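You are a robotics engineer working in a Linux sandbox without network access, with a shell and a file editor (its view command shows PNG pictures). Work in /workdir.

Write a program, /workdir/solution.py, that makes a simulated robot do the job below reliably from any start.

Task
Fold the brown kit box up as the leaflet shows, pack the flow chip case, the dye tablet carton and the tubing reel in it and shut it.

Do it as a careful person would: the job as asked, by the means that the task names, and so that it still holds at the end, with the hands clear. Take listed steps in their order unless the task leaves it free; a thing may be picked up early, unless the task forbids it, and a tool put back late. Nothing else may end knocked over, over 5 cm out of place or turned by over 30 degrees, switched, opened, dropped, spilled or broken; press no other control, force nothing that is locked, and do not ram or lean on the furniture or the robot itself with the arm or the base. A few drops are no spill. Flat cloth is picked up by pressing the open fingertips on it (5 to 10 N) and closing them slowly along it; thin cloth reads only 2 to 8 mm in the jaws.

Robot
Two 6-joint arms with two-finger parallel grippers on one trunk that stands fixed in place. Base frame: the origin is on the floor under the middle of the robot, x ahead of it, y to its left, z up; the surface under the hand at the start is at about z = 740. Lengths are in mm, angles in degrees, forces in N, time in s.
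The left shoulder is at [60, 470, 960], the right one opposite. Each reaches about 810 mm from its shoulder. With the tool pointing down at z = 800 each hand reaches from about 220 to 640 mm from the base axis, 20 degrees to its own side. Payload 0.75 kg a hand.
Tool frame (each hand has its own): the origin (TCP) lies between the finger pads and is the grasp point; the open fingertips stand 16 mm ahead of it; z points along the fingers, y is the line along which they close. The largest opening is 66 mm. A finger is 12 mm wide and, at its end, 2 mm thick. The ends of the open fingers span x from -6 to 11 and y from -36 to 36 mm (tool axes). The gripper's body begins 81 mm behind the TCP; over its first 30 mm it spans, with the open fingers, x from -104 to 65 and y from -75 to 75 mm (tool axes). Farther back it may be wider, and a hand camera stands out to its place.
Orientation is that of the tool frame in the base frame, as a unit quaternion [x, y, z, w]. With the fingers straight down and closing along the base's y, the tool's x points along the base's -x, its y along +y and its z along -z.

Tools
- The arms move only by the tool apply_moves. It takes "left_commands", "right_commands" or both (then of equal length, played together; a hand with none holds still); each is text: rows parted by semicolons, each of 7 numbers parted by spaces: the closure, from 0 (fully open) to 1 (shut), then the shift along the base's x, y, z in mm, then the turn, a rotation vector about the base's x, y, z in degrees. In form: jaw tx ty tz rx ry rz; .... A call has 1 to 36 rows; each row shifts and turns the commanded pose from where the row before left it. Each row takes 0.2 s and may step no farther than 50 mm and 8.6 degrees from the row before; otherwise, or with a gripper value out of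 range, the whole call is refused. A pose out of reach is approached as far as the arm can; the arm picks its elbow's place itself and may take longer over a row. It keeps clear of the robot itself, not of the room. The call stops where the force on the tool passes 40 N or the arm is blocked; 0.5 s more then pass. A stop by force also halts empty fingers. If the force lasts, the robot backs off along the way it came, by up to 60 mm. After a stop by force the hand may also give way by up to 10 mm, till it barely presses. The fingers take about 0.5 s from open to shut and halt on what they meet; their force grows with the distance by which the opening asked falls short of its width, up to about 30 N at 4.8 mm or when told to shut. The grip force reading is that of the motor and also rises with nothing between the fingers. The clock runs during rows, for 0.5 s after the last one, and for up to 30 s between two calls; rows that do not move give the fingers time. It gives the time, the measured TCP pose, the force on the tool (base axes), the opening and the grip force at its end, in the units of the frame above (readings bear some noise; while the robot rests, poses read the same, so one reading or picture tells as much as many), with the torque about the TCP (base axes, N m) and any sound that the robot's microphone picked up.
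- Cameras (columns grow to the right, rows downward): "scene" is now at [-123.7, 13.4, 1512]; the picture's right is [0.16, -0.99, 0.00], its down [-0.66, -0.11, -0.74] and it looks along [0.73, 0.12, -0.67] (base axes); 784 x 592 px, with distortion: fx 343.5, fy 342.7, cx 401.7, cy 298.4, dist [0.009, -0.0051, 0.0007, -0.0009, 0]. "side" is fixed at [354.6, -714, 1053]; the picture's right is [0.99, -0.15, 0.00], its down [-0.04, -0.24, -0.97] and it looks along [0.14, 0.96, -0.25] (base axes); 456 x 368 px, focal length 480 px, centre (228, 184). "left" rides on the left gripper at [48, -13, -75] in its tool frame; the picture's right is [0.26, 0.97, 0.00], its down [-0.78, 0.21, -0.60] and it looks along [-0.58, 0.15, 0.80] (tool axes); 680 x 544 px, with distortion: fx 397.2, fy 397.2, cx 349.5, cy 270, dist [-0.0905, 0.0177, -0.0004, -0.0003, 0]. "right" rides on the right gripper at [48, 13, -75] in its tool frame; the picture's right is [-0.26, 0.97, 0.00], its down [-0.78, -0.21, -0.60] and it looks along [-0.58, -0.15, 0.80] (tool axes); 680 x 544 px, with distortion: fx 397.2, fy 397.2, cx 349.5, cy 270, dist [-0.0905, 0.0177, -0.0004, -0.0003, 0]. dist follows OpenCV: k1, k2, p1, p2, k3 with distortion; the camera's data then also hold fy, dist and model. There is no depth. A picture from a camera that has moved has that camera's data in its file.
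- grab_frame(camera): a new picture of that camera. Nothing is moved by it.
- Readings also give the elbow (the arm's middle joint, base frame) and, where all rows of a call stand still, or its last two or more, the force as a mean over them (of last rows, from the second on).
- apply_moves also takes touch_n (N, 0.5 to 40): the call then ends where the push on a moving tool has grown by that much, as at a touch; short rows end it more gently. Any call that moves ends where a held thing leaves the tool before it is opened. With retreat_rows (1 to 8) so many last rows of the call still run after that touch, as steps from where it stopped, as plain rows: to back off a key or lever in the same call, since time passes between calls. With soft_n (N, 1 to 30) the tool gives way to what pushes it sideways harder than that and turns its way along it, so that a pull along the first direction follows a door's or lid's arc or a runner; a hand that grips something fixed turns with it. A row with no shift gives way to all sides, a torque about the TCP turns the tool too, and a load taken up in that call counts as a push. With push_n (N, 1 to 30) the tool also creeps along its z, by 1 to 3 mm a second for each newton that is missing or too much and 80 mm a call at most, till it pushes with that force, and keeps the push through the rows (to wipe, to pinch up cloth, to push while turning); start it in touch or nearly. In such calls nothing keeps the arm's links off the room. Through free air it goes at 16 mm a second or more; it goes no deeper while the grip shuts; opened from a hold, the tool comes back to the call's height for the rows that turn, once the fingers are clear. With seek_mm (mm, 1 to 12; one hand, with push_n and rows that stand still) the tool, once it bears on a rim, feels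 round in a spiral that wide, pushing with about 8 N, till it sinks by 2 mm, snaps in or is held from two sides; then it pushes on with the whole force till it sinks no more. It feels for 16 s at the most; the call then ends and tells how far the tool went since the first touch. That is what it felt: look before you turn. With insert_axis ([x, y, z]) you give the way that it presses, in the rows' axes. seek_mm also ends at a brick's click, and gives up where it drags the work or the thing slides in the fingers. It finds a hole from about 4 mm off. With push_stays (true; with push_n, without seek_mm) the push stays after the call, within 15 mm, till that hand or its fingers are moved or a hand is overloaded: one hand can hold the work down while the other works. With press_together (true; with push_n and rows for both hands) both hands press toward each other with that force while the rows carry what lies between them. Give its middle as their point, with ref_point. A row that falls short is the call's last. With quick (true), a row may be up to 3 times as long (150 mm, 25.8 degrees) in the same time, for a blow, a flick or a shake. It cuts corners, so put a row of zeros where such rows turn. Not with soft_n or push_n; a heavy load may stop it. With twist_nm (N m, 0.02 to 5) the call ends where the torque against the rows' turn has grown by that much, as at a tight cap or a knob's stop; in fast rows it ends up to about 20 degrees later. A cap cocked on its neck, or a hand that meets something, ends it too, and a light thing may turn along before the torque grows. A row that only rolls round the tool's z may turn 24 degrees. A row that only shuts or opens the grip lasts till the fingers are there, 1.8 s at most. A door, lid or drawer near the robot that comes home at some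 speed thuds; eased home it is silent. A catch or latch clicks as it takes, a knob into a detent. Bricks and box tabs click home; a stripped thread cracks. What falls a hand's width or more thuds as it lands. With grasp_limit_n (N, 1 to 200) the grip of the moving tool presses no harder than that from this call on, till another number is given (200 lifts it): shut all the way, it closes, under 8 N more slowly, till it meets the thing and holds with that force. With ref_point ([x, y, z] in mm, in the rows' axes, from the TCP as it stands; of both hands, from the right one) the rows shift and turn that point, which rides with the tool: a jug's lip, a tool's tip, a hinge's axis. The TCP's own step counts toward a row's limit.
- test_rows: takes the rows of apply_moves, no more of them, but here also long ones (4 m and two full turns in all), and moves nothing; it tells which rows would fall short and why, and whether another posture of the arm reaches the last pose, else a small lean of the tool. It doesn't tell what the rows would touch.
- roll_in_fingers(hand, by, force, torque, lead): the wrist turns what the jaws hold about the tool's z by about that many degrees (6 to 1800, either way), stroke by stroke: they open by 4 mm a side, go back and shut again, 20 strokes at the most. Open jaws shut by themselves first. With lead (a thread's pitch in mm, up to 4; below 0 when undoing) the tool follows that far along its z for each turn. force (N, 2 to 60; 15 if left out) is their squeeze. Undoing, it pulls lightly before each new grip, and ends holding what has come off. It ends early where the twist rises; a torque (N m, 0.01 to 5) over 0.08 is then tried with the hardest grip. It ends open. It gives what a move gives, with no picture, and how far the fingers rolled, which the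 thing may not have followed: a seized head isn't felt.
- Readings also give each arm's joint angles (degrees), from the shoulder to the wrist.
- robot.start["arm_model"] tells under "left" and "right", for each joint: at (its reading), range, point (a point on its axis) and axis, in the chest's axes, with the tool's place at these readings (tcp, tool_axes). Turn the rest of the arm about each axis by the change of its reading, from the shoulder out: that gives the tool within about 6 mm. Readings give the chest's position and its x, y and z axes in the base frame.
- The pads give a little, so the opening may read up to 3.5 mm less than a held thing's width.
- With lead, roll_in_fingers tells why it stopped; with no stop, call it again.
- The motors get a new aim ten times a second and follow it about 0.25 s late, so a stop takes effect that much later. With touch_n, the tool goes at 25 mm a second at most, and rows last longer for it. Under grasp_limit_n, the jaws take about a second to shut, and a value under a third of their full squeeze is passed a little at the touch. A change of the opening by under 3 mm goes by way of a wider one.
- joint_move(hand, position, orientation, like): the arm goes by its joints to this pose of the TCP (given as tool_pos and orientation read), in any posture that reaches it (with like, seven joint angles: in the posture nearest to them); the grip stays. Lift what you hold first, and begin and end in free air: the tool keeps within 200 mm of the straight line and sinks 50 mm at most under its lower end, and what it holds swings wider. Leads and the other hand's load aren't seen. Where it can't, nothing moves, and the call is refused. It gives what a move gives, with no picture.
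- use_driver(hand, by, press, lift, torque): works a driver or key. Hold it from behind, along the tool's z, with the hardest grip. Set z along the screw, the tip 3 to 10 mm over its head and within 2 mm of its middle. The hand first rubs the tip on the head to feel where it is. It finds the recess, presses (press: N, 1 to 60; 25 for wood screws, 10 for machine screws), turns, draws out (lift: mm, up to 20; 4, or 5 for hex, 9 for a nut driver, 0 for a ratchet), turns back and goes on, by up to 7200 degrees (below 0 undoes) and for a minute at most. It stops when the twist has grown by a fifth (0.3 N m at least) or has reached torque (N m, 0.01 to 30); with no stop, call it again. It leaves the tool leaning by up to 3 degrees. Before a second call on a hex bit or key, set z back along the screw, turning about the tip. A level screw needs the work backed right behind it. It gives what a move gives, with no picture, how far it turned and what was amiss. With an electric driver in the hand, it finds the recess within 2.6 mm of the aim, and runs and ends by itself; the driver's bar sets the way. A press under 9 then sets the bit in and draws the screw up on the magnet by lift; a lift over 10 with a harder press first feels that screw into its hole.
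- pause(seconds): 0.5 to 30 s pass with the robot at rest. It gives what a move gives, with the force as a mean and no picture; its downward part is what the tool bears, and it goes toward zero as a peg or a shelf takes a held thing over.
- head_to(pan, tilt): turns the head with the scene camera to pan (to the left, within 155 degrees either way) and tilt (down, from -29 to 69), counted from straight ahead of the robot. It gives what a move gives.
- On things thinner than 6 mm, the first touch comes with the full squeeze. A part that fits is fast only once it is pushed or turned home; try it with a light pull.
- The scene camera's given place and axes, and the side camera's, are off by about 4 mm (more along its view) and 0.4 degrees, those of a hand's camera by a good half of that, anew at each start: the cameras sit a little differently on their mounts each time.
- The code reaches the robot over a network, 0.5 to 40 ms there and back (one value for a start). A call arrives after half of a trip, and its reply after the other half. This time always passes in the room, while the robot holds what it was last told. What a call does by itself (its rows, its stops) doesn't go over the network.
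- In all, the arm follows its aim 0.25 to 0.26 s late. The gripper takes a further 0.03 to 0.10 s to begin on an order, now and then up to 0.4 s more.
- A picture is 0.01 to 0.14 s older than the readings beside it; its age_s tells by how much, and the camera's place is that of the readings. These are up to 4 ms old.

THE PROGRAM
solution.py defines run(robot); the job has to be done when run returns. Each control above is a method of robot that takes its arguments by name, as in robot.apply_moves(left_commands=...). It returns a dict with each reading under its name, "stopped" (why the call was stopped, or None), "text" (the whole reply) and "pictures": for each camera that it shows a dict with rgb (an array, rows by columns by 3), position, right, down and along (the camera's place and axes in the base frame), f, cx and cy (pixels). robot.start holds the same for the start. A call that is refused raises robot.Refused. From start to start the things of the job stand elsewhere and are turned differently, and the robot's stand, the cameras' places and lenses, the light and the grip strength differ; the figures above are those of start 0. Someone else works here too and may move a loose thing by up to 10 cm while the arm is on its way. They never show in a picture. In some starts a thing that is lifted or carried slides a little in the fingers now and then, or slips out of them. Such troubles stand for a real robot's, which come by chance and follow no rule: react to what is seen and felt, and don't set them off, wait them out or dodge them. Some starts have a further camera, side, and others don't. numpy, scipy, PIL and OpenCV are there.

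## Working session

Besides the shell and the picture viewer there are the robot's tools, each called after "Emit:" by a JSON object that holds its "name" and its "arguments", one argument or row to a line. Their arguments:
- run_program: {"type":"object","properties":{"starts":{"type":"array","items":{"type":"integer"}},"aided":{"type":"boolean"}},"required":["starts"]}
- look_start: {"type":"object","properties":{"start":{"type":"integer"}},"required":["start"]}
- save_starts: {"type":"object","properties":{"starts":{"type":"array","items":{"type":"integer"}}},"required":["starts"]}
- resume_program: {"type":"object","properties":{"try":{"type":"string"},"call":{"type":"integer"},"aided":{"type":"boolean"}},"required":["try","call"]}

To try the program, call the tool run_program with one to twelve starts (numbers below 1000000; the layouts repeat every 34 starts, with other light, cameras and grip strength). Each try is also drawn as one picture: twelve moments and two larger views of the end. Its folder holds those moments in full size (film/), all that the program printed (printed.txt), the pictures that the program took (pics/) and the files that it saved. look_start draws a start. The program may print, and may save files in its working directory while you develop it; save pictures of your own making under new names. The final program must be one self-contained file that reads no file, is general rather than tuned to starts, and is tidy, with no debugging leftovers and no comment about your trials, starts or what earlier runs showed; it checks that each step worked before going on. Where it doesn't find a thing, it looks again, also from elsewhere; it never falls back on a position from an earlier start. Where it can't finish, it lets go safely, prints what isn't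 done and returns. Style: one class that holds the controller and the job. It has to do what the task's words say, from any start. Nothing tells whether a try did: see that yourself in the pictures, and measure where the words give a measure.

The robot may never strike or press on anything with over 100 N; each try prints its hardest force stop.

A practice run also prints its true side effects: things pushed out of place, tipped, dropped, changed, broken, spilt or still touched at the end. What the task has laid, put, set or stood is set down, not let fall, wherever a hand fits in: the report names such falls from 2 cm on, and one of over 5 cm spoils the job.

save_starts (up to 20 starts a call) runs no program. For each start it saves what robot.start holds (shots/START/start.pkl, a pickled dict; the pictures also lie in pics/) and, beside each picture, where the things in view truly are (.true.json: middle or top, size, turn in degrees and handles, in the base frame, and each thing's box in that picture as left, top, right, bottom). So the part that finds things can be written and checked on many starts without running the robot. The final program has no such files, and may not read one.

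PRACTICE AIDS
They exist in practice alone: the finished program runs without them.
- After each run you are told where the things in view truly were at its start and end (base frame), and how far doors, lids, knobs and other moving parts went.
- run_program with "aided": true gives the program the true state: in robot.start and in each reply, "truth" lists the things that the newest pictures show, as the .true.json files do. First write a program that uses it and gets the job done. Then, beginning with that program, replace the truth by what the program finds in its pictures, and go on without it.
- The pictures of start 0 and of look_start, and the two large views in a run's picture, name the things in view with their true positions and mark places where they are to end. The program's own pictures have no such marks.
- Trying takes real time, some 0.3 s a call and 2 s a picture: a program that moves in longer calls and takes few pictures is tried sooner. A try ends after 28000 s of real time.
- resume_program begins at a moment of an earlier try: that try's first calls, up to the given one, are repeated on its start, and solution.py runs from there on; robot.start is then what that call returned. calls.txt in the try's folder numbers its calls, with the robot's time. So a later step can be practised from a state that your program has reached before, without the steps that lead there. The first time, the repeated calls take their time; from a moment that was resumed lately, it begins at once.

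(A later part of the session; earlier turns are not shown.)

```bash
cd /workdir && cat t13.py && cat ed.py && cat e23.py && cat final.py && grep -n "FRONT_" dev/kin.py
```

```text
# offline tracker test: t13.py runs... (env P="TH=.." overrides, V=1 verbose, S=step)
import sys,os,time,pickle,numpy as np,multiprocessing as mp
from PIL import Image
from pic import pics
src=''.join(open('/workdir/dev/'+f+'.py').read() for f in ('kin','ctl','vis','plan','job','main','dbg')).replace("open('notes.txt', 'w')","None"); exec(compile(src,'src','exec'))
cv2.setNumThreads(1)
TH,GR,BASE,EW,SW,PRIOR,PRIOR2,DIL=.11,.04,.25,5,2,20,10,.4
exec(os.environ.get('P',''))
GROUP={'back':('back','lid'),'lid':('back','lid','flap'),'front':('front','inner','top'),'flap':('flap','lid','back')}
class D(Dev):
    def __init__(s,st): s.__dict__.update(pickle.loads(pickle.dumps(st))); s.evals=0; s.aim={h:Way(*w) for h,w in s.aim.items()}
    def note(s,*a): pass
    def look(s,n): return s.prepare(dict(s.cams[n][0],rgb=np.array(Image.open(s.cams[n][1]).convert('RGB'))))
def cases(run):
    sh,fs=pics(run); fs=fs[len(fs)-len(sh):]; i=0
    while i<len(sh):
        if 'track' in sh[i]:
            k=len(sh[i]['track'][0]); yield run,sh[i:i+k],fs[i:i+k]; i+=k
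        else: i+=1
def one(c):
    run,sh,fs=c; cams,names=sh[0]['track']; seen={}
    if len(names)==1 and len(cams)==3: names=GROUP.get(names[0],names)
    for s in sh: seen.update(s['truth'])
    t=D(sh[0]['state']); t.robot=type('R',(),{'truth':seen}); t.cheat(seen); A=truth_angles(seen)
    d=D(sh[0]['state']); d.cams={s['name']:(s,f) for s,f in zip(sh,fs)}; t0=time.process_time(); before=dict(d.angles); b0=difference(t.box,d.box)[[0,1,5]]
    d.angles.update({k:v for k,v in A.items() if k=='back' and k not in names}); exec(os.environ.get('PRE',''))
    KitPacker.track(d,[d.look(c) for c in cams],*names)
    e={k:d.angles[k]-v for k,v in A.items()}
    if 'top' in e and 'inner' in e: e['inner']+=e.pop('top')
    else: e.pop('top',0); e.pop('inner',0)
    return run,sh[-1]['n'],len(cams),names,difference(t.box,d.box)[[0,1,5]],e,A,d.score,d.evals,time.process_time()-t0,b0
if __name__=='__main__':
    cs=[c for r in sys.argv[1:] for c in cases(r.split(':')[0]) if ':' not in r or c[1][-1]['n'] in map(int,r.split(':')[1].split(','))][::int(os.environ.get('S',1))]
    cs=[c for c in cs if len(c[1])==int(os.environ.get('K',len(c[1])))]
    R=mp.Pool(2).map(one,cs,1); lim=float(os.environ.get('L',6))
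    for run,n,k,names,p,e,A,sc,ev,t,b0 in R:
        bad={a:'%d%+d'%(A[a],v) for a,v in e.items() if abs(v)>lim*(2 if a=='inner' else 1)}
        if os.environ.get('V') or bad or np.abs(p*[1,1,2]).max()>lim/2: print(run,n,k,names[:1],p.round(1),bad,'sc %.2f'%sc,'from',b0.round())
    for k in (2,3):
        P=np.array([r[4] for r in R if r[2]==k])
        if len(P): print(k,'cams n',len(P),'pose mean',P.mean(0),'rms',np.sqrt((P**2).mean(0)),'evals %d t %.1f'%tuple(np.mean([r[8:10] for r in R if r[2]==k],0)),'min score %.2f'%min(r[7] for r in R if r[2]==k))
    print(' '.join('%s %+.1f~%.1f'%(a,np.median(v),np.percentile(np.abs(v),90)) for a in PANELS if len(v:=[r[5][a] for r in R if r[2]==3 and a in r[5] and abs(r[6][a])>5 and a in r[3]])))
def sub(f,a,b,n=1):
    f='/workdir/dev/'+f+'.py'; s=open(f).read(); assert a in s,(f,a); open(f,'w').write(s.replace(a,b) if n==0 else s.replace(a,b,n))
def put(f,name,text,after=None):
    """replace (or add) the method or function of this name"""
    import re
    f='/workdir/dev/'+f+'.py'; s=open(f).read()
    def span(name):
        m=re.search(r'^( *)(@[\w.()]+\n *)?def %s\('%name,s,re.M)
        if not m: return None
        e=re.search(r'\n+(?= {0,%d}\S)'%len(m.group(1)),s[m.end():])
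        return m.start(),(m.end()+e.start() if e else len(s.rstrip('\n')))
    sp=span(name); text=text.strip('\n'); gap='\n\n' if text.startswith(' ') else '\n\n\n'
    if sp and not text: s=s[:sp[0]]+s[sp[1]:].lstrip('\n')
    elif sp: s=s[:sp[0]]+text+s[sp[1]:]
    elif after: e=span(after)[1]; s=s[:e]+gap+text+s[e:]
    else: s=s.rstrip('\n')+gap+text+'\n'
    open(f,'w').write(s)
def experiment(d):
    if not RESUME:
        d.survey(); d.note('cal', d.residual); d.make_room()
    d.fold_tray(); d.fold_lid(); d.pack()
    d.fold('lid', 86, d.shut); d.note('END', d.reply.get('time_s'))
# the finished file: the sources without the notes
import re,sys
src=''.join(open('dev/'+f+'.py').read() for f in ('kin','ctl','vis','plan','job','main'))
src=''.join(l for l in src.splitlines(True) if not re.match(r' *(self\.(note|say)\(|self\.(score|residual) =|return T, cover|import (pickle|time)\b)',l))
src=open('dev/head.py').read()+src.rstrip('\n')+'\n\n\ndef run(robot):\n    KitPacker(robot).do_job()\n'
assert not re.search(r'self\.(note|say|score|residual)|pickle|truth',src); compile(src,'s','exec')
open(sys.argv[1] if sys.argv[1:] else 'solution.py','w').write(src); print(len(src.splitlines()),'lines; longest',max(map(len,src.splitlines())))
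101:FRONT_SPRUNG = {"front": 52.0, "top": 42.0, "inner": 68.0, "side+": 83.0, "side-": 83.0}
102:FRONT_DONE = dict.fromkeys(("side+", "side-", "fear+", "fear-", "front", "top", "inner"), 90.0)
```

```bash
cd /workdir && cat dev/head.py dev/kin.py
```

```text
"""Folds the brown kit box, packs the flow chip case, the dye tablet carton and the tubing reel in it and shuts it.

The arms are first calibrated by looking at the flat blank. For each fold one hand holds the box while the other
bends a panel farther than it is to stand, since card springs back. After each step a jointed model of the box is
fitted to the cameras' pictures, and the step is done again unless the panel is seen to rest where it should.
"""
import contextlib
import functools
import itertools
import math
import pickle
import re
import time
from collections import namedtuple

import cv2
import numpy as np
from scipy.optimize import least_squares
from scipy.spatial import KDTree
from scipy.spatial.transform import Rotation

HANDS = ("left", "right")
SIDE = {"left": 1.0, "right": -1.0}
OTHER = {"left": "right", "right": "left"}
EX, EY, EZ = np.eye(3)
SHOULDER = {"left": np.array([60.0, 470.0, 960.0]), "right": np.array([60.0, -470.0, 960.0])}
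UPPER_ARM = np.array([59.55, 0.0, 300.0])
FOREARM, WRIST_TO_TCP = 300.0, 199.8
TIP = np.array([3.0, 0.0, 16.0])
TIP_WIDTH, TIP_THICKNESS = 9.5, 2.0
JOINT_AXES = (EZ, EY, EY, EZ, EY, EZ)
LINK_MASSES = ((1, (20, 0, 200), 0.8), (2, (0, 0, 110), 0.32), (3, (0, 0, -50), 0.41), (5, (0, 0, 83), 0.71))
OPENING = 66.0
DOWN = np.diag([-1.0, 1.0, -1.0])
JOINT_RANGE = np.array([[-170, -100, 20, -170, -100, -171], [170, 68, 170, 170, 123, 171]])
# How far each motor lags, in degrees: against its way, that per N m of load, per N m of weight, and at all times.
LEAD = np.array([[0.28, 0.1, 0.1, 0.08, 0.1, 0.25], [0, 0.105, 0.11, 0, 0, 0],
                 [0, -0.16, -0.21, -1.0, -0.5, 0], [0.0] * 6])
LEAD_SPREAD = np.array([[0.1, 0.08, 0.08, 0.04, 0.04, 0.08], [1e-3, 0.025, 0.03, 1e-3, 1e-3, 1e-3],
                        [1e-3, 0.04, 0.06, 0.5, 0.5, 1e-3], [0.06, 0.15, 0.15, 0.06, 0.06, 0.06]])
STIFFNESS = np.array([1.7, 4.4, 3.6, 1.4, 1.4, 0.3])  # N m per degree
# Likely errors of the joints' readings, the arms' stands, the three cameras' mounts and the blank's place.
ERROR_SPREAD = np.array([3.0] * 12 + [3.0, 3.0, 0.7, 0.2, 0.2] * 2 + ([2.0] * 3 + [0.25] * 3) * 2
                        + [5.0] * 3 + [0.4] * 3 + [20.0, 20.0, 3.0, 5.0])

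# A waypoint: the point between the fingers' ends, the tool's axes, the opening, the force to exert and the
# angles that the creases under the hand then have.
Way = namedtuple("Way", "p R opening force folds", defaults=(OPENING, np.zeros(3), {}))
# A working hand's path, the values that it was made from, and the path by which the other hand takes hold first.
Plan = namedtuple("Plan", "cost hand path values hold", defaults=(None,) * 4)
EASY, HARDEST, HOPELESS = 0.9, 3.0, 30.0
NOWHERE = np.zeros((0, 3))
LEANS = [(-48, 0, 48), (-48, 0, 48), (-100, 0, 100)]
# The hand from that point: how the fingers widen, their length, and the boxes of rail, bracket, camera and wrist.
FLARE, FINGER = 0.4, 97.0
HAND = np.array([[(-33, -75, -130), (27, 75, -97)], [(-107, -25, -151), (-33, 25, -100)],
                 [(27, -36, -125), (74, 36, -78)], [(-38, -35, -250), (32, 35, -130)]], float)

TABLE_Z, CARD = 740.0, 3.0
CREASE = 160.0  # N mm that it takes to fold a long crease
SET = 0.57  # the share of a fold that stays when the card springs back
SIZES = {"flow chip case": np.array([84.0, 36, 18]), "dye tablet carton": np.array([66.0, 38, 19]),
         "tubing reel": np.array([50.0, 50, 19])}
HUES = {"flow chip case": 218, "dye tablet carton": 3, "tubing reel": 51}
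OUTLINE = [(0, -182.9), (27, -182.9), (29, -185.9), (60, -185.9), (62, -182.9), (76, -182.9), (78.9, -134),
           (84, -132.7), (120.7, -132.7), (130.8, -112.5), (130.8, -73), (132.7, -73), (132.7, 73), (130.8, 73),
           (130.8, 112.6), (120.7, 132.8), (84, 132.8), (78.3, 134.2), (92.9, 140.6), (106.4, 156.1),
           (120.2, 181.8), (120.2, 248.5), (78.9, 264.8), (79, 270.5), (72.8, 270.7), (60.6, 314.7), (0, 314.7)]
OUTLINE = np.array(OUTLINE + [(-u, v) for u, v in OUTLINE[-2:0:-1]], float)
LEAFLET_WIDTH, LEAFLET_HEIGHT, LEAFLET_LEAN = 420.0, 297.0, 0.26
# Where the things go in the box: toward the robot, toward the lid, and how they are turned.
SLOTS = {"flow chip case": (32, -6, 90), "dye tablet carton": (-29, -21, 0), "tubing reel": (-27, 35, 0)}
WORK_ZONE = np.array([(-170, -235, 0), (170, -235, 0), (170, 300, 0), (110, 450, 0), (-110, 450, 0), (-170, 300, 0)])
SHIFTS = (0, 25, 50, 85), (0, 35, 70, 130, 200, 270), (0, 12, 24)  # by how much the box is slid in x, y and yaw
CAMERAS = ("scene",) + HANDS
GAZES = [(0, 55), (25, 55), (-25, 55), (0, 40)]
CELL = 4.0
TOP_VIEW = np.stack(np.meshgrid(np.arange(100, 1000, CELL), np.arange(-700, 700, CELL), TABLE_Z, indexing="ij"), -1)[:, :, 0]

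# A panel of the blank: its parent, a point of its crease, the way it extends from there and its corners, all flat.
Panel = namedtuple("Panel", "parent crease outward corners")
PANELS = {
    "base": Panel(None, (0, 0), (0, 1), [(-81.5, -76.5), (81.5, -76.5), (81.5, 76.5), (-81.5, 76.5)]),
    "front": Panel("base", (0, -76.5), (0, -1), [(83, -76.5), (-83, -76.5), (-83, -127.6), (83, -127.6)]),
    "top": Panel("front", (0, -127.6), (0, -1), [(79, -127.6), (-79, -127.6), (-79, -134.4), (79, -134.4)]),
    "inner": Panel("top", (0, -134.4), (0, -1), [(79, -134.4), (-79, -134.4), (-76, -182.9), (76, -182.9)]),
    "back": Panel("base", (0, 76.5), (0, 1), [(-83, 76.5), (83, 76.5), (83, 127.6), (-83, 127.6)]),
    "lid": Panel("back", (0, 127.6), (0, 1), [(-78, 127.6), (78, 127.6), (78, 270.5), (-78, 270.5)]),
    "flap": Panel("lid", (0, 270.5), (0, 1), [(-72.8, 270.5), (72.8, 270.5), (60.6, 314.7), (-60.6, 314.7)]),
}
PANELS.update({
    name + mark: Panel(parent.format(mark), (s * crease[0], crease[1]), (s * outward[0], outward[1]),
                       [(s * u, v) for u, v in corners[::s]])
    for name, parent, crease, outward, corners in (
        ("side", "base", (81.5, 0), (1, 0), [(81.5, 73), (81.5, -73), (132.7, -73), (132.7, 73)]),
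        ("fear", "side{}", (107, -73.2), (0, -1),
         [(130.8, -73.2), (84, -73.2), (84, -132.7), (120.7, -132.7), (130.8, -112.5)]),
        ("bear", "side{}", (107, 73.2), (0, 1),
         [(84, 73.2), (130.8, 73.2), (130.8, 112.5), (120.7, 132.7), (84, 132.7)]),
        ("wing", "lid", (77.1, 200), (1, 0),
         [(77.1, 265.5), (77.1, 133.7), (92.9, 140.6), (106.4, 156.1), (120.2, 181.8), (120.2, 248.5)]))
    for s, mark in ((1, "+"), (-1, "-"))})


# The creases that move when one of them is folded.
CHAINS = {"front": ("front", "inner", "top"), **dict.fromkeys(("back", "lid", "flap"), ("back", "lid", "flap"))}
FRONT_SPRUNG = {"front": 52.0, "top": 42.0, "inner": 68.0, "side+": 83.0, "side-": 83.0}
FRONT_DONE = dict.fromkeys(("side+", "side-", "fear+", "fear-", "front", "top", "inner"), 90.0)


def unit(v):
    v = np.asarray(v, float)
    return v / math.sqrt(v @ v)


def turn(axis, degrees):
    return cv2.Rodrigues(unit(axis) * math.radians(degrees))[0]


def pose(R=np.eye(3), p=(0, 0, 0)):
    T = np.eye(4)
    T[:3, :3], T[:3, 3] = R, p
    return T


def inverse(T):
    return pose(T[:3, :3].T, -T[:3, :3].T @ T[:3, 3])


def carry(T, points):
    return np.asarray(points, float) @ T[:3, :3].T + T[:3, 3]


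def rotvec(R):
    return Rotation.from_matrix(R).as_rotvec(degrees=True)


def from_rotvec(v):
    return cv2.Rodrigues(np.radians(np.asarray(v, float)))[0]


def arm_frames(hand, q):
    """Frames of the six joints and of the TCP at the joint angles q."""
    frames, T = [], pose(p=SHOULDER[hand])
    for axis, offset, angle in zip(JOINT_AXES, (0 * EZ, 0 * EZ, UPPER_ARM, FOREARM * EZ, 0 * EZ, 0 * EZ), q):
        T = T @ pose(turn(axis, angle), offset)
        frames.append(T)
    return frames + [T @ pose(p=WRIST_TO_TCP * EZ)]


def arm_angles(hand, T, like=(0, 0, 0, 0, 90, 0)):
    """Joint angles that put the TCP at T, in the posture nearest to like; None beyond the reach."""
    w = T[:3, 3] - WRIST_TO_TCP * T[:3, 2] - SHOULDER[hand]
    upper, far = np.linalg.norm(UPPER_ARM), np.linalg.norm(w)
    c = (far ** 2 - upper ** 2 - FOREARM ** 2) / (2 * upper * FOREARM)
    if abs(c) > 1:
        return None
    bend, crook = math.acos(c), math.atan2(UPPER_ARM[0], UPPER_ARM[2])
    lean = math.atan2(math.hypot(w[0], w[1]), w[2]) - math.atan2(FOREARM * math.sin(bend), upper + FOREARM * c)
    q = np.degrees([math.atan2(w[1], w[0]), lean - crook, bend + crook])
    M = (turn(EZ, q[0]) @ turn(EY, q[1] + q[2])).T @ T[:3, :3]
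    wrist = np.degrees([math.atan2(M[1, 2], M[0, 2]), math.acos(np.clip(M[2, 2], -1, 1)),
                        math.atan2(M[2, 1], -M[2, 0])])
    flipped = wrap(wrist * [1, -1, 1] + [180, 0, 180])
    return np.concatenate([q, min(wrist, flipped, key=lambda a: np.abs(a[:2] - like[3:5]) @ [1, 2])])


def joint_torques(q, force=np.zeros(3)):
    """The torques, in N m, that the arm's weight and that a force at the fingers' ends put on the joints."""
    frames = np.array(arm_frames("left", q))
    axes = np.einsum("nij,nj->ni", frames[:6, :3, :3], JOINT_AXES)

    def of(link, point, load):
        return np.cross(axes, carry(frames[link], point) - frames[:6, :3, 3]) @ load * (np.arange(6) <= link) / 1000

    return sum(of(link, centre, -9.81 * mass * EZ) for link, centre, mass in LINK_MASSES), of(6, TIP, force)


def wrap(degrees):
    return (np.asarray(degrees, float) + 180) % 360 - 180


def facing(along, closing):
    """Tool axes with the fingers pointing along and closing along the other of two unit vectors at a right angle."""
    (a, b, c), (d, e, f) = closing, along
    return np.array([(b * f - c * e, a, d), (c * d - a * f, b, e), (a * e - b * d, c, f)])


def project(cam, points):
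    """Pixels of points in a camera's picture."""
    P = carry(inverse(cam["T"]), points)
    depth = np.maximum(P[..., 2], 1e-3)
    x, y = np.clip(P[..., 0] / depth, -1.6, 1.6), np.clip(P[..., 1] / depth, -1.6, 1.6)
    k1, k2, p1, p2, _ = cam["dist"]
    r = x * x + y * y
    g = 1 + k1 * r + k2 * r * r
    u = x * g + 2 * p1 * x * y + p2 * (r + 2 * x * x)
    v = y * g + p1 * (r + 2 * y * y) + 2 * p2 * x * y
    return np.stack([cam["f"] * u + cam["cx"], cam["fy"] * v + cam["cy"]], -1)


def on_level(cam, pixels, z):
    """Where the rays through these pixels meet the level plane at the height z."""
    K = np.array([[cam["f"], 0, cam["cx"]], [0, cam["fy"], cam["cy"]], [0, 0, 1]])
    xy = cv2.undistortPoints(np.asarray(pixels, float).reshape(-1, 1, 2), K, cam["dist"]).reshape(-1, 2)
    rays = np.column_stack([xy, np.ones(len(xy))]) @ cam["T"][:3, :3].T
    return cam["T"][:3, 3] + rays * ((z - cam["T"][2, 3]) / rays[:, 2:])


def nudged(T, x):
    """T shifted by x[:3] and turned by x[3:], both in its own axes."""
    return T @ pose(from_rotvec(x[3:6]), x[:3])


def difference(A, B):
    """The nudge that takes A to B."""
    D = inverse(A) @ B
    return np.concatenate([D[:3, 3], rotvec(D[:3, :3])])


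def panel_frame(name, angles):
    """The frame that takes the flat blank's points on this panel to where they are in the folded box.

    The base lies on the table, or the lid does if the angles say that the box is tipped."""
    panel = PANELS[name]
    if panel.parent is None:
        return inverse(panel_frame("lid", {**angles, "tipped": 0})) if angles.get("tipped") else np.eye(4)
    return panel_frame(panel.parent, angles) @ creased(name, angles.get(name, 0.0))


@functools.lru_cache(4000)
def creased(name, angle):
    panel = PANELS[name]
    pivot, R = np.array([*panel.crease, CARD / 2]), turn([panel.outward[1], -panel.outward[0], 0], angle)
    return pose(R, pivot - R @ pivot)


def hinge_frame(name, angles):
    """A frame on a panel's crease: x is where the unfolded panel points, y lies along the crease, z is the way it folds."""
    panel = PANELS[name]
    x = np.array([*panel.outward, 0.0])
    return panel_frame(panel.parent, angles) @ pose(np.column_stack([x, np.cross(EZ, x), EZ]), [*panel.crease, CARD / 2])


def spoke(angle):
    """The direction, in a hinge's frame, of a panel folded by this angle."""
    return np.array([math.cos(math.radians(angle)), 0.0, math.sin(math.radians(angle))])


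def steps(first, last, most):
    """From first to last in equal steps of at most this size."""
    return np.linspace(first, last, max(math.ceil(np.abs(np.subtract(last, first)).max() / most), 1) + 1)


def rim(corners, spacing):
    """Points round a polygon."""
    corners = np.asarray(corners, float)
    return np.vstack([steps(a, b, spacing)[1:] for a, b in zip(corners, np.roll(corners, -1, 0))])


def shell(low, high, spacing):
    """Points on the faces of a box."""
    grid = np.stack(np.meshgrid(*[steps(a, b, spacing) for a, b in zip(low, high)]), -1).reshape(-1, 3)
    return grid[(np.isclose(grid, low) | np.isclose(grid, high)).any(1)]


RIMS = {name: rim([(*corner, CARD / 2) for corner in panel.corners], 7) for name, panel in PANELS.items()}
SLABS = np.array([[(*panel.corners[k % len(panel.corners)], z, 1) for k in range(6) for z in (0, CARD)] for panel in PANELS.values()])
CUT_EDGES = np.array([(k, *(a + b) / 2, 1, *b, 1) for k, (name, points) in enumerate(RIMS.items())
                      for a, b in zip(points, np.roll(points, -1, 0))
                      if all(abs(((a + b)[:2] / 2 - panel.crease) @ panel.outward) > 1.5
                             for other, panel in PANELS.items() if name in (other, panel.parent))])
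MAP_ORIGIN = 192.5
PANEL_MAPS = np.array([cv2.fillPoly(np.zeros((512, 512), np.uint8), [np.int32(np.add(panel.corners, MAP_ORIGIN))], 1)
                       for panel in PANELS.values()])
PLATE = shell((110, -560, 770), (180, 560, 843), 25)
HAND_SHELL = np.vstack([shell(low, high, 40) for low, high in HAND])


def finger_corners(way, depths):
    """The corners of both fingers at these distances from their ends."""
    return np.array([(sx * min(TIP_WIDTH / 2 + FLARE * d, 30), sy * (way.opening / 2 + TIP_THICKNESS + FLARE * d), -d)
                     for d in depths for sx in (-1, 1) for sy in (-1, 1)]) @ way.R.T + way.p


def hand_points(way):
    return np.vstack([HAND_SHELL @ way.R.T + way.p, finger_corners(way, (0, 25, 50, 75))])


def clearance(way, points):
    """About how far the fingers and the rest of the hand are from the nearest of these points."""
    P = (points - way.p) @ way.R
    P = P[np.abs(P + [15, 0, 115]).max(1) < 170]
    x, y, d = np.abs(P[:, 0]), np.abs(P[:, 1]) - way.opening / 2, -P[:, 2]
    wide = (np.maximum(y - TIP_THICKNESS, x - TIP_WIDTH / 2) - FLARE * d) / math.hypot(1, FLARE)
    fingers = np.maximum.reduce([wide, -y, x - 30, -d, d - FINGER])
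    beyond = np.maximum(HAND[:, :1] - P, P - HAND[:, 1:])
    body = np.linalg.norm(np.maximum(beyond, 0), axis=2) + np.minimum(beyond.max(2), 0)
    return fingers.min(initial=99), body.min(initial=99)


def short(value, wanted):
    """A penalty that is 0 from the wanted margin on, and 1 where none is left."""
    return np.sum(np.maximum(1 - np.divide(value, wanted), 0) ** 2)


def between(a, b, t):
    return Way(a.p + t * (b.p - a.p), from_rotvec(t * rotvec(b.R @ a.R.T)) @ a.R,
               a.opening + t * (b.opening - a.opening), a.force + t * (b.force - a.force))


def drawn(way, by, opening):
    """The waypoint drawn back along the fingers."""
    return Way(way.p - by * way.R[:, 2], way.R, opening, folds=way.folds)


def raised(way, by):
    return shifted(way, by * EZ)


@functools.lru_cache(600)
def folded_rims(angles, folds):
    """Points on the edges of the panels named in folds and on those of the others, in the box's axes."""
    folds = dict(folds)
    rims = {name: carry(panel_frame(name, {**dict(angles), **folds}), RIMS[name]) for name in PANELS}
    return tuple(np.vstack([np.zeros((0, 3))] + [rims[name] for name in PANELS if (name in folds) == touched])
                 for touched in (True, False))


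def jaws(H, point, face, lean, flip, opening, finger=0, force=(0, 0, 0), folds=None):
    """A waypoint in a hinge's frame, with the fingers' faces parallel to a panel that is folded by the angle face.

    The hand leans along the crease. At point ends the finger behind the fold (-1), the one ahead (1) or their middle."""
    up, ahead, tipped = spoke(face), spoke(face + 90), spoke(lean)
    R = facing(-tipped[0] * up - tipped[2] * EY, flip * ahead)
    p = point - finger * ahead * opening / 2 + up * abs(tipped[2]) * TIP_WIDTH / 2
    return Way(carry(H, p), H[:3, :3] @ R, opening, H[:3, :3] @ force, folds or {})


def lowest(way):
    """The height at which the fingers end."""
    return finger_corners(way, [0])[:, 2].min()


def placed(T, path):
    """A path that is given in the frame T, in the base frame."""
    return [way._replace(p=carry(T, way.p), R=T[:3, :3] @ way.R, force=T[:3, :3] @ way.force) for way in path]


def shifted(way, by):
    return Way(way.p + by, way.R, way.opening, folds=way.folds)


def flat(x, y, z, yaw):
    return pose(turn(EZ, yaw), (x, y, z))


def heading(T):
    return math.degrees(math.atan2(T[1, 0], T[0, 0]))


def slack(path):
    return [way._replace(force=np.zeros(3)) for way in path]


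def leaning(flip, lean_x, lean_y, twist):
    """Tool axes that point down but for a lean about the base's x and y."""
    return from_rotvec([lean_x, lean_y, 0]) @ turn(EZ, twist + 90 * flip) @ DOWN


def climb(score, x, moves, rounds):
    """The nearby values with the best score, found by these moves, which are halved from round to round."""
    x, best = np.array(x, float), score(x)
    for k in range(rounds):
        for _ in range(6):
            before = best
            for step in np.vstack([moves, -moves]) / 2 ** k:
                while (value := score(x + step)) > best:
                    x, best = x + step, value
            if best == before:
                break
    return x, best


def best_place(likeness, outline, yaws):
    """The frame in which a flat shape covers the most likeness in a top view, and the mean that it covers."""
    found = []
    for yaw in yaws:
        corners = outline @ turn(EZ, yaw)[:2, :2].T / CELL + 85
        stencil = cv2.fillPoly(np.zeros((171, 171), np.float32), [np.int32(16 * corners[:, ::-1])], 1, shift=4)
        cover = cv2.filter2D(likeness.astype(np.float32), -1, stencil / stencil.sum(), borderType=cv2.BORDER_CONSTANT)
        found.append((flat(*TOP_VIEW.reshape(-1, 3)[cover.argmax()], yaw), cover.max()))
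    return max(found, key=lambda place: place[1])


def within(polygon, points):
    """How far inside a polygon on the table these points are; less than 0 outside it."""
    corners = np.ascontiguousarray(polygon[:, :2], np.float32)
    return np.array([cv2.pointPolygonTest(corners, (float(x), float(y)), True) for x, y, *_ in points])


def footprint(box):
    return carry(box, np.pad(OUTLINE, ((0, 0), (0, 1))))


def corners_of(name):
    """The corners of a thing that is to be packed, from its middle."""
    half = SIZES[name] / 2
    plan = [spoke(a)[::2] for a in range(0, 360, 20)] if half[0] == half[1] else [(1, 1), (1, -1), (-1, -1), (-1, 1)]
    return np.array([(x, y, z) for x, y in plan for z in (-1, 1)]) * half
```

```bash
cd /workdir && cat dev/ctl.py dev/plan.py
```

```text
class KitPacker:
    """Controller of the two arms, and the job."""

    def __init__(self, robot):
        self.robot = robot
        self.reply = robot.start
        self.offset = {h: np.zeros(6) for h in HANDS}
        self.stand = {h: np.eye(4) for h in HANDS}
        self.mount = {h: np.zeros(6) for h in HANDS + ("scene",)}
        self.lead = {h: LEAD.copy() for h in HANDS}
        self.lags = {h: [] for h in HANDS}
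        self.command, self.aim, self.posture, self.way, self.trim = {}, {}, {}, {}, {}
        for hand in HANDS:
            self.take_over(hand, self.reply[hand + "_opening"])
        self.box, self.angles = np.eye(4), dict.fromkeys(PANELS, 0.0)
        self.things, self.packed, self.table, self.leaflet = {}, set(), NOWHERE, NOWHERE
        self.rng, self.clicks, self.grey = np.random.default_rng(0), 0, {}

    def call(self, control, **arguments):
        try:
            return getattr(self.robot, control)(**arguments)
        except self.robot.Refused as refusal:
            raise RuntimeError(f"{control} was refused: {refusal}") from None

    # ------------------------------------------------------------------ arms

    def read_pose(self, hand):
        return pose(Rotation.from_quat(self.reply[hand + "_orientation"]).as_matrix(), self.reply[hand + "_tool_pos"])

    def read_angles(self, hand):
        s = -SIDE[hand]
        told = np.delete(self.reply[hand + "_joint angles"], 2) * [s, 1, 1, s, 1, s]
        finer = arm_angles(hand, self.read_pose(hand), told)
        return finer if finer is not None and np.abs(finer - told).max() < 2 else told

    def tip(self, hand, q=None):
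        """The calibrated frame midway between the ends of the fingers."""
        q = self.read_angles(hand) if q is None else q
        return self.stand[hand] @ arm_frames(hand, q + self.offset[hand])[-1] @ pose(p=TIP)

    def take_over(self, hand, opening):
        """Go on from where the hand is."""
        T = self.tip(hand)
        self.command[hand], self.posture[hand] = self.read_pose(hand), self.read_angles(hand)
        self.aim[hand] = Way(T[:3, 3], T[:3, :3], opening)
        self.way[hand], self.trim[hand] = np.zeros(6), np.zeros(6)

    def solve(self, hand, way, like=None):
        """Motor angles for a waypoint, or None."""
        like = (0, 0, 0, 0, 90, 0) if like is None else like + self.offset[hand]
        q = arm_angles(hand, inverse(self.stand[hand]) @ pose(way.R, way.p - way.R @ TIP), like)
        if q is None:
            return None
        q = q - self.offset[hand]
        return q if np.all(q > JOINT_RANGE[0]) and np.all(q < JOINT_RANGE[1]) else None

    def rows(self, paths, pace):
        """Cut the hands' paths into rows of at most pace mm that are played together."""
        rows = {h: [] for h in paths}
        for k in range(max(map(len, paths.values()))):
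            ends, count = {}, 1
            for hand, path in paths.items():
                whole = [self.aim[hand]] + list(path)
                ends[hand] = a, b = [whole[min(i, len(path))] for i in (k, k + 1)]
                count = max(count, np.linalg.norm(b.p - a.p) / pace, abs(b.opening - a.opening) / (1.5 * pace),
                            np.linalg.norm(rotvec(b.R @ a.R.T)) / min(7.0, 1 + pace / 2),
                            np.linalg.norm(b.force - a.force) / 6)
            for hand in paths:
                rows[hand] += [between(*ends[hand], t) for t in steps(0, 1, 1.001 / count)[1:]]
        return rows

    def plan(self, paths, pace=30):
        """The commanded poses for these paths, or None if the arms cannot follow them.

        Each motor is aimed beyond its goal by what friction, the arm's weight and the force asked take up."""
        plans = {}
        for hand, rows in self.rows(paths, pace).items():
            q, sense, plans[hand] = self.posture[hand], self.way[hand], []
            for way in rows:
                goal = self.solve(hand, way, q)
                if goal is None or np.abs(goal - q).max() > 25:
                    return None
                goal = goal + self.trim[hand]
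                q, sense = goal, np.clip(sense + (goal - q) / 0.05, -1, 1)
                weight, push = joint_torques(q, way.force)
                causes = [0.85 * sense, 0.85 * sense * np.abs(weight - push), weight, np.ones(6)]
                lead = (self.lead[hand] * causes).sum(0) + push / STIFFNESS
                plans[hand].append((arm_frames(hand, q + lead)[-1], way, q, sense))
        return plans

    def spell(self, hand, plan):
        """The text of a plan's rows, which count as commanded from now on."""
        lines = []
        for T, self.aim[hand], self.posture[hand], self.way[hand] in plan:
            before = self.command[hand]
            shift, spin = T[:3, 3] - before[:3, 3], rotvec(T[:3, :3] @ before[:3, :3].T)
            shift *= 49.9 / max(np.linalg.norm(shift), 49.9)
            spin *= 8.5 / max(np.linalg.norm(spin), 8.5)
            row = np.round([1 - np.clip(self.aim[hand].opening / OPENING, 0, 1), *shift, *spin], 3)
            lines.append(" ".join(f"{v:.3f}" for v in row))
            self.command[hand] = pose(from_rotvec(row[4:]) @ before[:3, :3], before[:3, 3] + row[1:4])
        return "; ".join(lines)

    def move(self, paths, pace=30, **options):
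        """Lead the hands through their waypoints. Card that slides out between the fingers does not end the move."""
        plans = self.plan(paths, pace)
        if plans is None:
            raise RuntimeError(f"no reach to {[np.round(path[-1].p).tolist() for path in paths.values()]}")
        while any(plans.values()):
            self.reply = self.call("apply_moves", **{h + "_commands": self.spell(h, plans[h][:36]) for h in plans}, **options)
            self.clicks += self.reply.get("heard", "").count("click")
            done, stopped = 36, self.reply["stopped"] or "out of reach" * ("out of reach" in self.reply["text"])
            if "held thing" in stopped:
                self.note('stop', stopped[:30])
                for hand in HANDS:
                    self.anchor(hand)
                count = max(map(len, plans.values()))
                done = min(int((re.findall(r"row (\d+)", stopped) or [36])[0]), count - 1)
                plans = {h: plans.get(h) or self.plan({h: [self.aim[h]]})[h] * count for h in HANDS}
            elif stopped:
                for hand in HANDS:
                    self.take_over(hand, self.aim[hand].opening)
                raise RuntimeError("a move ended early: " + stopped)
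            plans = {h: plan[done:] for h, plan in plans.items()}

    def learn_lag(self, hand):
        """Refit the lead to what the motors, at rest in free air, have lagged behind their commands."""
        q, before = self.read_angles(hand), self.lead[hand].copy()
        weight = joint_torques(q)[0]
        causes = [self.way[hand], self.way[hand] * np.abs(weight), weight, np.ones(6)]
        self.lags[hand].append(causes + [arm_angles(hand, self.command[hand], q) - q])
        seen = np.array(self.lags[hand][-40:])
        for i in range(6):
            A, prior = seen[:, :4, i], np.diag((0.2 / LEAD_SPREAD[:, i]) ** 2)
            self.lead[hand][:, i] = np.linalg.solve(A.T @ A + prior, A.T @ seen[:, 4, i] + prior @ LEAD[:, i])
        self.lead[hand][:2] = np.maximum(self.lead[hand][:2], 0)
        change = ((before - self.lead[hand]) * causes).sum(0)
        self.trim[hand], self.posture[hand] = self.trim[hand] + change, self.posture[hand] + change

    def miss(self, hand):
        return self.tip(hand)[:3, 3] - self.aim[hand].p

    def correct(self, hand, gain, most):
        """Trim the later commands, by so many degrees at most, against what the motors now lack."""
        lack = self.solve(hand, self.aim[hand], self.posture[hand]) - self.read_angles(hand)
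        self.trim[hand] = np.clip(self.trim[hand] + gain * lack, -most, most)

    def reach(self, hand, path, near=1.0):
        """Move through free air, slow down and come to rest this near to the goal."""
        self.trim[hand] = np.zeros(6)
        rows = [self.aim[hand]] + self.rows({hand: path}, 40)[hand]
        self.move({hand: rows[1:-1] + [between(*rows[-2:], t) for t in (0.5, 0.8, 0.95, 1)]}, 45)
        self.learn_lag(hand)
        for _ in range(3):
            if np.linalg.norm(self.miss(hand)) > near:
                self.correct(hand, 0.8, 1.5)
                self.move({hand: rows[-1:]})

    def follow(self, hand, path, pace, most=0.8):
        """Go from waypoint to waypoint, making up for what the card holds the hand back."""
        for way in path:
            self.move({hand: [way]}, pace)
            self.correct(hand, 0.5, most)

    @staticmethod
    def park_pose(hand):
        """Out of the way, with the hand's camera looking at the middle of the table."""
        return Way(np.array([340.0, SIDE[hand] * 350, 980]), turn(EZ, -105 * SIDE[hand]) @ DOWN)

    def anchor(self, hand, q=None):
        """Command the arm to these joint angles, or to those that it has, so that later rows count from a known pose."""
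        q = self.read_angles(hand) if q is None else q
        T, s = arm_frames(hand, q + self.lead[hand][2] * joint_torques(q)[0] + self.lead[hand][3])[-1], -SIDE[hand]
        self.reply = self.call("joint_move", hand=hand, like=np.insert(q * [s, 1, 1, s, 1, s], 2, 0).tolist(),
                               position=T[:3, 3].tolist(), orientation=Rotation.from_matrix(T[:3, :3]).as_quat().tolist())
        self.command[hand], self.way[hand] = T, np.zeros(6)

    # ------------------------------------------------------------------ choosing poses

    def card_points(self, folds):
        """Points, in the box's axes, on the edges of the panels that have these new angles, and on those of all others."""
        if folds is None:
            return NOWHERE, NOWHERE
        return folded_rims(tuple(self.angles.items()), tuple((name, round(a)) for name, a in folds.items()))

    def room_points(self, but=()):
        return np.vstack([PLATE, self.leaflet] + [carry(T, shell(-SIZES[name] / 2, SIZES[name] / 2, 12))
                                                  for name, T in self.things.items() if name not in (*self.packed, *but)])

    def cost(self, hand, path, room, other, limit=np.inf):
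        """How near a path comes to the arm's limits, the room, the card and the other hand: 0 is easy, 1 is barely to be done."""
        worst, q = 0.0, None
        for local in path[::-1] if len(path) < 5 else path[::-2] + path[:1]:
            way, = placed(self.box, [local])
            q, after = self.solve(hand, way), q
            if q is None or q[4] < 0 or after is not None and len(path) > 4 and np.abs(q - after).max() > 90:
                return HOPELESS + np.linalg.norm(way.p - WRIST_TO_TCP * way.R[:, 2] - SHOULDER[hand]) / 30
            touched, others = self.card_points(way.folds)
            worst = max(worst, short([*(JOINT_RANGE[1] - q), *(q - JOINT_RANGE[0]), q[4] - 12], 18)
                        + short((HAND_SHELL @ way.R[2]).min() + way.p[2] - TABLE_Z - 5, 25)
                        + short(clearance(way, room), (12, 30)) + short(np.subtract(clearance(way, other), 12), 35)
                        + short(np.add(clearance(local, others), (2, 0)), (6, 20))
                        + short(np.add(clearance(local, touched), (7, 0)), (5, 15)))
            if worst > limit:
                break
        return worst

    def choose(self, hands, make, ranges, other=NOWHERE, tries=160, avoid=NOWHERE, but=()):
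        """The best plan that make gives for values in these ranges (low, liked, high)."""
        low, liked, high = np.array(ranges, float).T
        room, best = np.vstack([self.room_points(but), avoid]), Plan(np.inf)
        for k in range(tries):
            hand, flip = hands[k // 2 % len(hands)], (-1) ** k
            x = liked if k < 2 * len(hands) else self.rng.uniform(low, high)
            if k > tries / 2 and best.cost < HOPELESS:
                hand, (flip, *x) = best.hand, best.values
                x = np.clip(self.rng.normal(x, (high - low) * (1.1 - k / tries) / 3), low, high)
            path = make(flip, *x)
            cost = 0.2 * np.sum(((x - liked) / (high - low)) ** 2)
            cost += self.cost(hand, path, room, other, best.cost - cost)
            if cost < best.cost:
                best = Plan(cost, hand, path, (flip, *x))
            if best.cost < 0.03 + 0.15 * k / tries:
                break
        return best

    def pressing(self, panel, us, vs, force, against=np.zeros(3), opening=0.0):
        """A task: press the fingertips on a panel, within these ranges on the blank, till it lies on the table."""
        lifted = [self.angles["back"], self.angles["lid"] + 6] if panel == "lid" else [0, 0]
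        stages = [{"tipped": 0, "back": a, "lid": b} for a, b in steps(lifted, [0, 0], 12) if b > 8]

        def make(flip, u, v, lean_x, lean_y=0, twist=0):
            way = Way(np.array([u, v, CARD]), leaning(flip, lean_x, lean_y, twist), opening)
            way = raised(way, CARD - lowest(way))
            down = [way._replace(p=carry(panel_frame(panel, folds), way.p), folds=folds) for folds in stages]
            return [raised((down + [way])[0], 8), *down, way, way._replace(force=-force * EZ),
                    way._replace(force=against - force * EZ)]
        return make, [us, vs, *LEANS[:1 if opening else 3]]

    def pinching(self, name, radius, angle, along, aside=0.0):
        """A task: take a wall between the fingers, down to this distance from its crease."""
        H = self.hinge(name)

        def make(flip, place, lean):
            way = jaws(H, radius * spoke(angle) + place * EY + aside * spoke(angle + 90), angle, lean, flip, 0.0,
                       folds=FRONT_DONE if name == "front" else {name: angle})
            return [drawn(way, (66 - radius) / spoke(lean)[0], 34), drawn(way, 0, 34), way, way]
        return make, [along, (-48, 0, 48)]

    def front_grip(self):
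        return self.pinching("front", 12, 90, (-40, 0, 40), 3.4)

    def front_press(self):
        """A task: press both fingertips on top of the front wall, from the front, where the lid does not come."""
        H = self.hinge("top", {"front": 90})

        def make(flip, along, tilt):
            R = facing(-spoke(-tilt), flip * EY)
            point = [CARD / 2, along, 2.5] + TIP_WIDTH / 2 * spoke(90 - tilt)
            way = Way(carry(H, point), H[:3, :3] @ R, 50.0, folds=FRONT_DONE)
            return [raised(drawn(way, 22, 50), 3), raised(way, 3), way, way._replace(force=-14 * EZ), way._replace(force=2 * EY - 14 * EZ)]
        return make, [(-20, 0, 20), (30, 45, 55)]

    @staticmethod
    def tab_press():
        """A task: lay the ends of the shut fingers across the inner wall's crease and press it down."""
        def make(flip, along, lean_x, lean_y):
            way = Way(np.array([along, -69.5, 57.0]), leaning(flip, lean_x, lean_y, 0), 0.0, folds=FRONT_DONE)
            return [raised(way, 8), way, way._replace(force=-24 * EZ)]
        return make, [(-55, 0, 55), (-20, 0, 20), (-48, 0, 48)]

    def team(self, hands, work, hold):
        """The best plan for one of these hands to do the first task while the other hand does the second."""
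        best, apart = Plan(np.inf), {}
        middle = carry(self.box, hold[0](1, *np.array(hold[1])[:, 1])[-1].p)
        for attempt, hand in itertools.product(range(4), hands):
            if best.cost < 0.15 * attempt:
                break
            if attempt % 2 == 0:
                apart[hand] = shell(*middle + np.outer([-1, 1], [60, 20, 60]) + [0, -SIDE[hand] * (130 - 25 * attempt), 120], 30)
            first = self.choose([hand], *work, apart[hand])
            path, alone = first.path, self.cost(hand, first.path, self.room_points(), NOWHERE)
            if alone > min(best.cost, HARDEST):
                best = min(best, first._replace(cost=alone + HARDEST), key=lambda plan: plan.cost)
                continue
            moved = np.vstack([self.card_points(way.folds)[0] for way in path[::-2]])
            swept = np.vstack([hand_points(way) for way in path[::-2] + [raised(path[0], 40)]])
            second = self.choose([OTHER[hand]], *hold, carry(self.box, swept), 60 * len(hold[1]), carry(self.box, moved[moved[:, 2] > 10]))
            apart[hand] = carry(self.box, hand_points(second.path[-1]))
            best = min(best, first._replace(cost=alone + second.cost, hold=second.path), key=lambda plan: plan.cost)
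        return best

    def glide(self, hand, a, b):
        """Waypoints from a to b with all joints turning evenly."""
        ends = [self.solve(hand, way) for way in (a, b)]
        if ends[0] is None or ends[1] is None:
            return None
        count = max(np.abs(ends[1] - ends[0]) @ [1, 1, 1, 0.7, 0.7, 0.7] / 9, 1)
        frames = [(t, self.tip(hand, ends[0] + t * (ends[1] - ends[0]))) for t in steps(0, 1, 1 / count)[1:]]
        return [Way(T[:3, 3], T[:3, :3], a.opening + t * (b.opening - a.opening)) for t, T in frames]

    def backed(self, hand, way, up, back):
        """The waypoint raised and drawn back along the fingers, or less of it if the arm does not reach that."""
        toward = unit((SHOULDER[hand] - way.p) * [1, 1, 0])
        for share, inward in itertools.product((1, 0.6), (0, 0.2, 0.5, 1)):
            moved = Way(way.p + up * (EZ + inward * toward) - share * back * way.R[:, 2], way.R, way.opening)
            if self.solve(hand, moved) is not None:
                return moved
        return Way(*way[:3])

    def travel(self, hand, goal, near=1.0, load=0.0):
        """Go through free air to a waypoint, over whatever is in the way. A load in the fingers is this long."""
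        goal, start = Way(*goal[:3]), Way(*self.aim[hand][:3])
        other, best, self.trim[hand] = hand_points(self.aim[OTHER[hand]]), (np.inf, None), np.zeros(6)
        around = np.vstack([self.room_points(), carry(self.box, self.card_points({})[1])])
        for height, back, aside in itertools.product((0, 45, 90, 140, 220, 290), (0, 50), (False, True)):
            stops = [self.backed(hand, w, max(TABLE_Z + height - w.p[2] + back * w.R[2, 2], 0), back) for w in (start, goal)]
            stops[1:1] = [self.park_pose(hand)._replace(opening=goal.opening)] * aside
            legs = [self.glide(hand, a, b) for a, b in zip(stops, stops[1:])]
            if None in legs or best[0] < height / 3000 + aside / 5:
                continue
            out, home = (self.backed(hand, w, 0, back) for w in (start, goal))
            path = [out, stops[0], *sum(legs, []), home, goal]
            path = [a for a, b in zip(path, path[1:]) if np.abs(a.p - b.p).max() + 50 * np.abs(a.R - b.R).max() > 1] + [goal]
            cost = 0.0
            for way in self.rows({hand: path}, 25)[hand]:
                free = np.clip(min(np.linalg.norm(way.p - w.p) for w in (start, goal)) / 80, 0.05, 1)
                under = around[np.linalg.norm((around - way.p)[:, :2], axis=1) < 0.6 * load, 2]
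                cost = max(cost, short(np.add(clearance(way, around), 25 * (1 - free)), 25)
                           + short(np.subtract(clearance(way, other), 10), 25)
                           + short(hand_points(way)[:, 2].min() - TABLE_Z + 20 * (1 - free), 20)
                           + short(way.p[2] - under.max(initial=0) - 4, 12))
            cost += height / 3000 + back / 2000 + aside / 5
            if cost < best[0] and self.plan({hand: path}, 40):
                best = cost, path
        if best[0] > 2.5:
            raise RuntimeError(f"no free way for the {hand} hand")
        self.note("travel", hand, best[0]) if best[0] > .6 else 0
        self.reach(hand, best[1], near)

    def park(self, *hands):
        """Take these hands out of the way; one that finds no way goes after the other."""
        for k, hand in enumerate(hands * 2):
            with contextlib.suppress(*[RuntimeError] * (k < len(hands))):
                if np.linalg.norm(self.aim[hand].p - self.park_pose(hand).p) > 5:
                    self.travel(hand, self.park_pose(hand), 50)
                    self.anchor(hand)

    @contextlib.contextmanager
    def holding(self, hands, work, hold, tipped=False):
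        """Take hold of the box and keep it while one of these hands works; gives that hand, its path and its values."""
        held = {"tipped": 1, "back": -2.0, "lid": (self.angles["lid"] + self.angles["back"]) / 2} if tipped else {}
        plan = self.arrange(lambda: self.team(hands, work, hold), held)
        holder = OTHER[plan.hand]
        self.travel(holder, placed(self.box, plan.hold)[0], 4)
        self.confirm_box(plan.hand)
        hold = placed(self.box, plan.hold)
        self.move({holder: hold[1:]}, 6)
        self.angles.update(held)
        self.track([self.look("scene"), self.look(plan.hand)], *["lid"] * tipped)
        yield plan.hand, placed(self.box, plan.path), plan.values
        self.move({holder: [way for way in hold[::-1] if not way.force.any()]}, 6)

    def confirm_box(self, *hands):
        """Make sure, just before touching it, that the box is still where it was."""
        before = self.box
        if not self.track([self.look(camera) for camera in ("scene", *hands)]) or np.abs(difference(before, self.box)).max() > 7:
            self.box = before
            raise RuntimeError("the box has been moved")

    def swept(self, goal):
        """The part of the table that the box passes over on its way to the goal."""
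        points = np.vstack([carry(place, self.card_points({})[1]) for place in (self.box, goal)])
        return cv2.convexHull(np.float32(points[:, :2]))[:, 0]

    def things_near(self, zone, margin):
        return [name for name, T in self.things.items() if name not in self.packed and within(zone, [T[:3, 3]])[0] > -margin]

    def other_places(self, folds):
        """Where the box can be slid to, on the table and clear of the robot and the leaflet, and what that costs; cheapest first."""
        leaflet, card, places = KDTree(self.leaflet), np.vstack([*self.card_points({}), *self.card_points(folds)]), []

        def gap(place):
            points = carry(place, card)
            to_plate = points[points[:, 2] > PLATE[:, 2].min(), 0].min(initial=999) - PLATE[:, 0].max()
            return min(leaflet.query(points, distance_upper_bound=20)[0].min(), to_plate + 18)

        for index in itertools.product(*[range(1 - len(sizes), len(sizes)) for sizes in SHIFTS]):
            x, y, yaw = (np.sign(i) * sizes[abs(i)] for i, sizes in zip(index, SHIFTS))
            *way, place = (flat(*self.box[:3, 3] + (t * x, t * y, 0), heading(self.box) + t * yaw) for t in steps(0, 1, 1 / 6))
            if (any(index) and within(self.table, carry(place, [(0, -76, 0), (0, 200, 0)])).min() > 60
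                    and gap(place) > 16 and min(map(gap, way)) >= min(gap(way[0]), 13)):
                places.append((0.3 * np.linalg.norm(index) + 0.5 * len(self.things_near(self.swept(place), 55)), place))
        return sorted(places, key=lambda option: option[0])

    def arrange(self, planner, folds=(), slide=True):
        """What the planner gives for the box with these angles. If it lacks room, the box is first slid to where there is."""
        def planned(place):
            kept = self.box, self.angles, self.things
            gone = self.things_near(self.swept(place), 55) if place is not self.box else ()
            self.things = {name: T for name, T in self.things.items() if name not in gone}
            self.box, self.angles = place, {**self.angles, **dict(folds)}
            plan = planner()
            self.box, self.angles, self.things = kept
            return plan

        plan, goal = planned(self.box), None
        least = plan.cost
        for effort, place in self.other_places(dict(folds)) if slide and least > EASY else ():
            if effort + 0.4 < least and (cost := effort + max(planned(place).cost, 0.4)) < least:
                cost += max(self.shifting(place).cost - EASY, 0)
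                least, goal = (cost, place) if cost < least else (least, goal)
        if goal is not None:
            self.note('shift', plan.cost, np.round([*goal[:2, 3], heading(goal) % 360]), least)
            (self.make_room if self.things_near(self.swept(goal), 55) else self.slide_box)(goal)
            plan = planned(self.box)
        self.note('plan', plan.hand, plan.cost, np.round(plan.values) if plan.hand else '')
        if plan.cost > HARDEST:
            raise RuntimeError("the hands have no room")
        return plan
```

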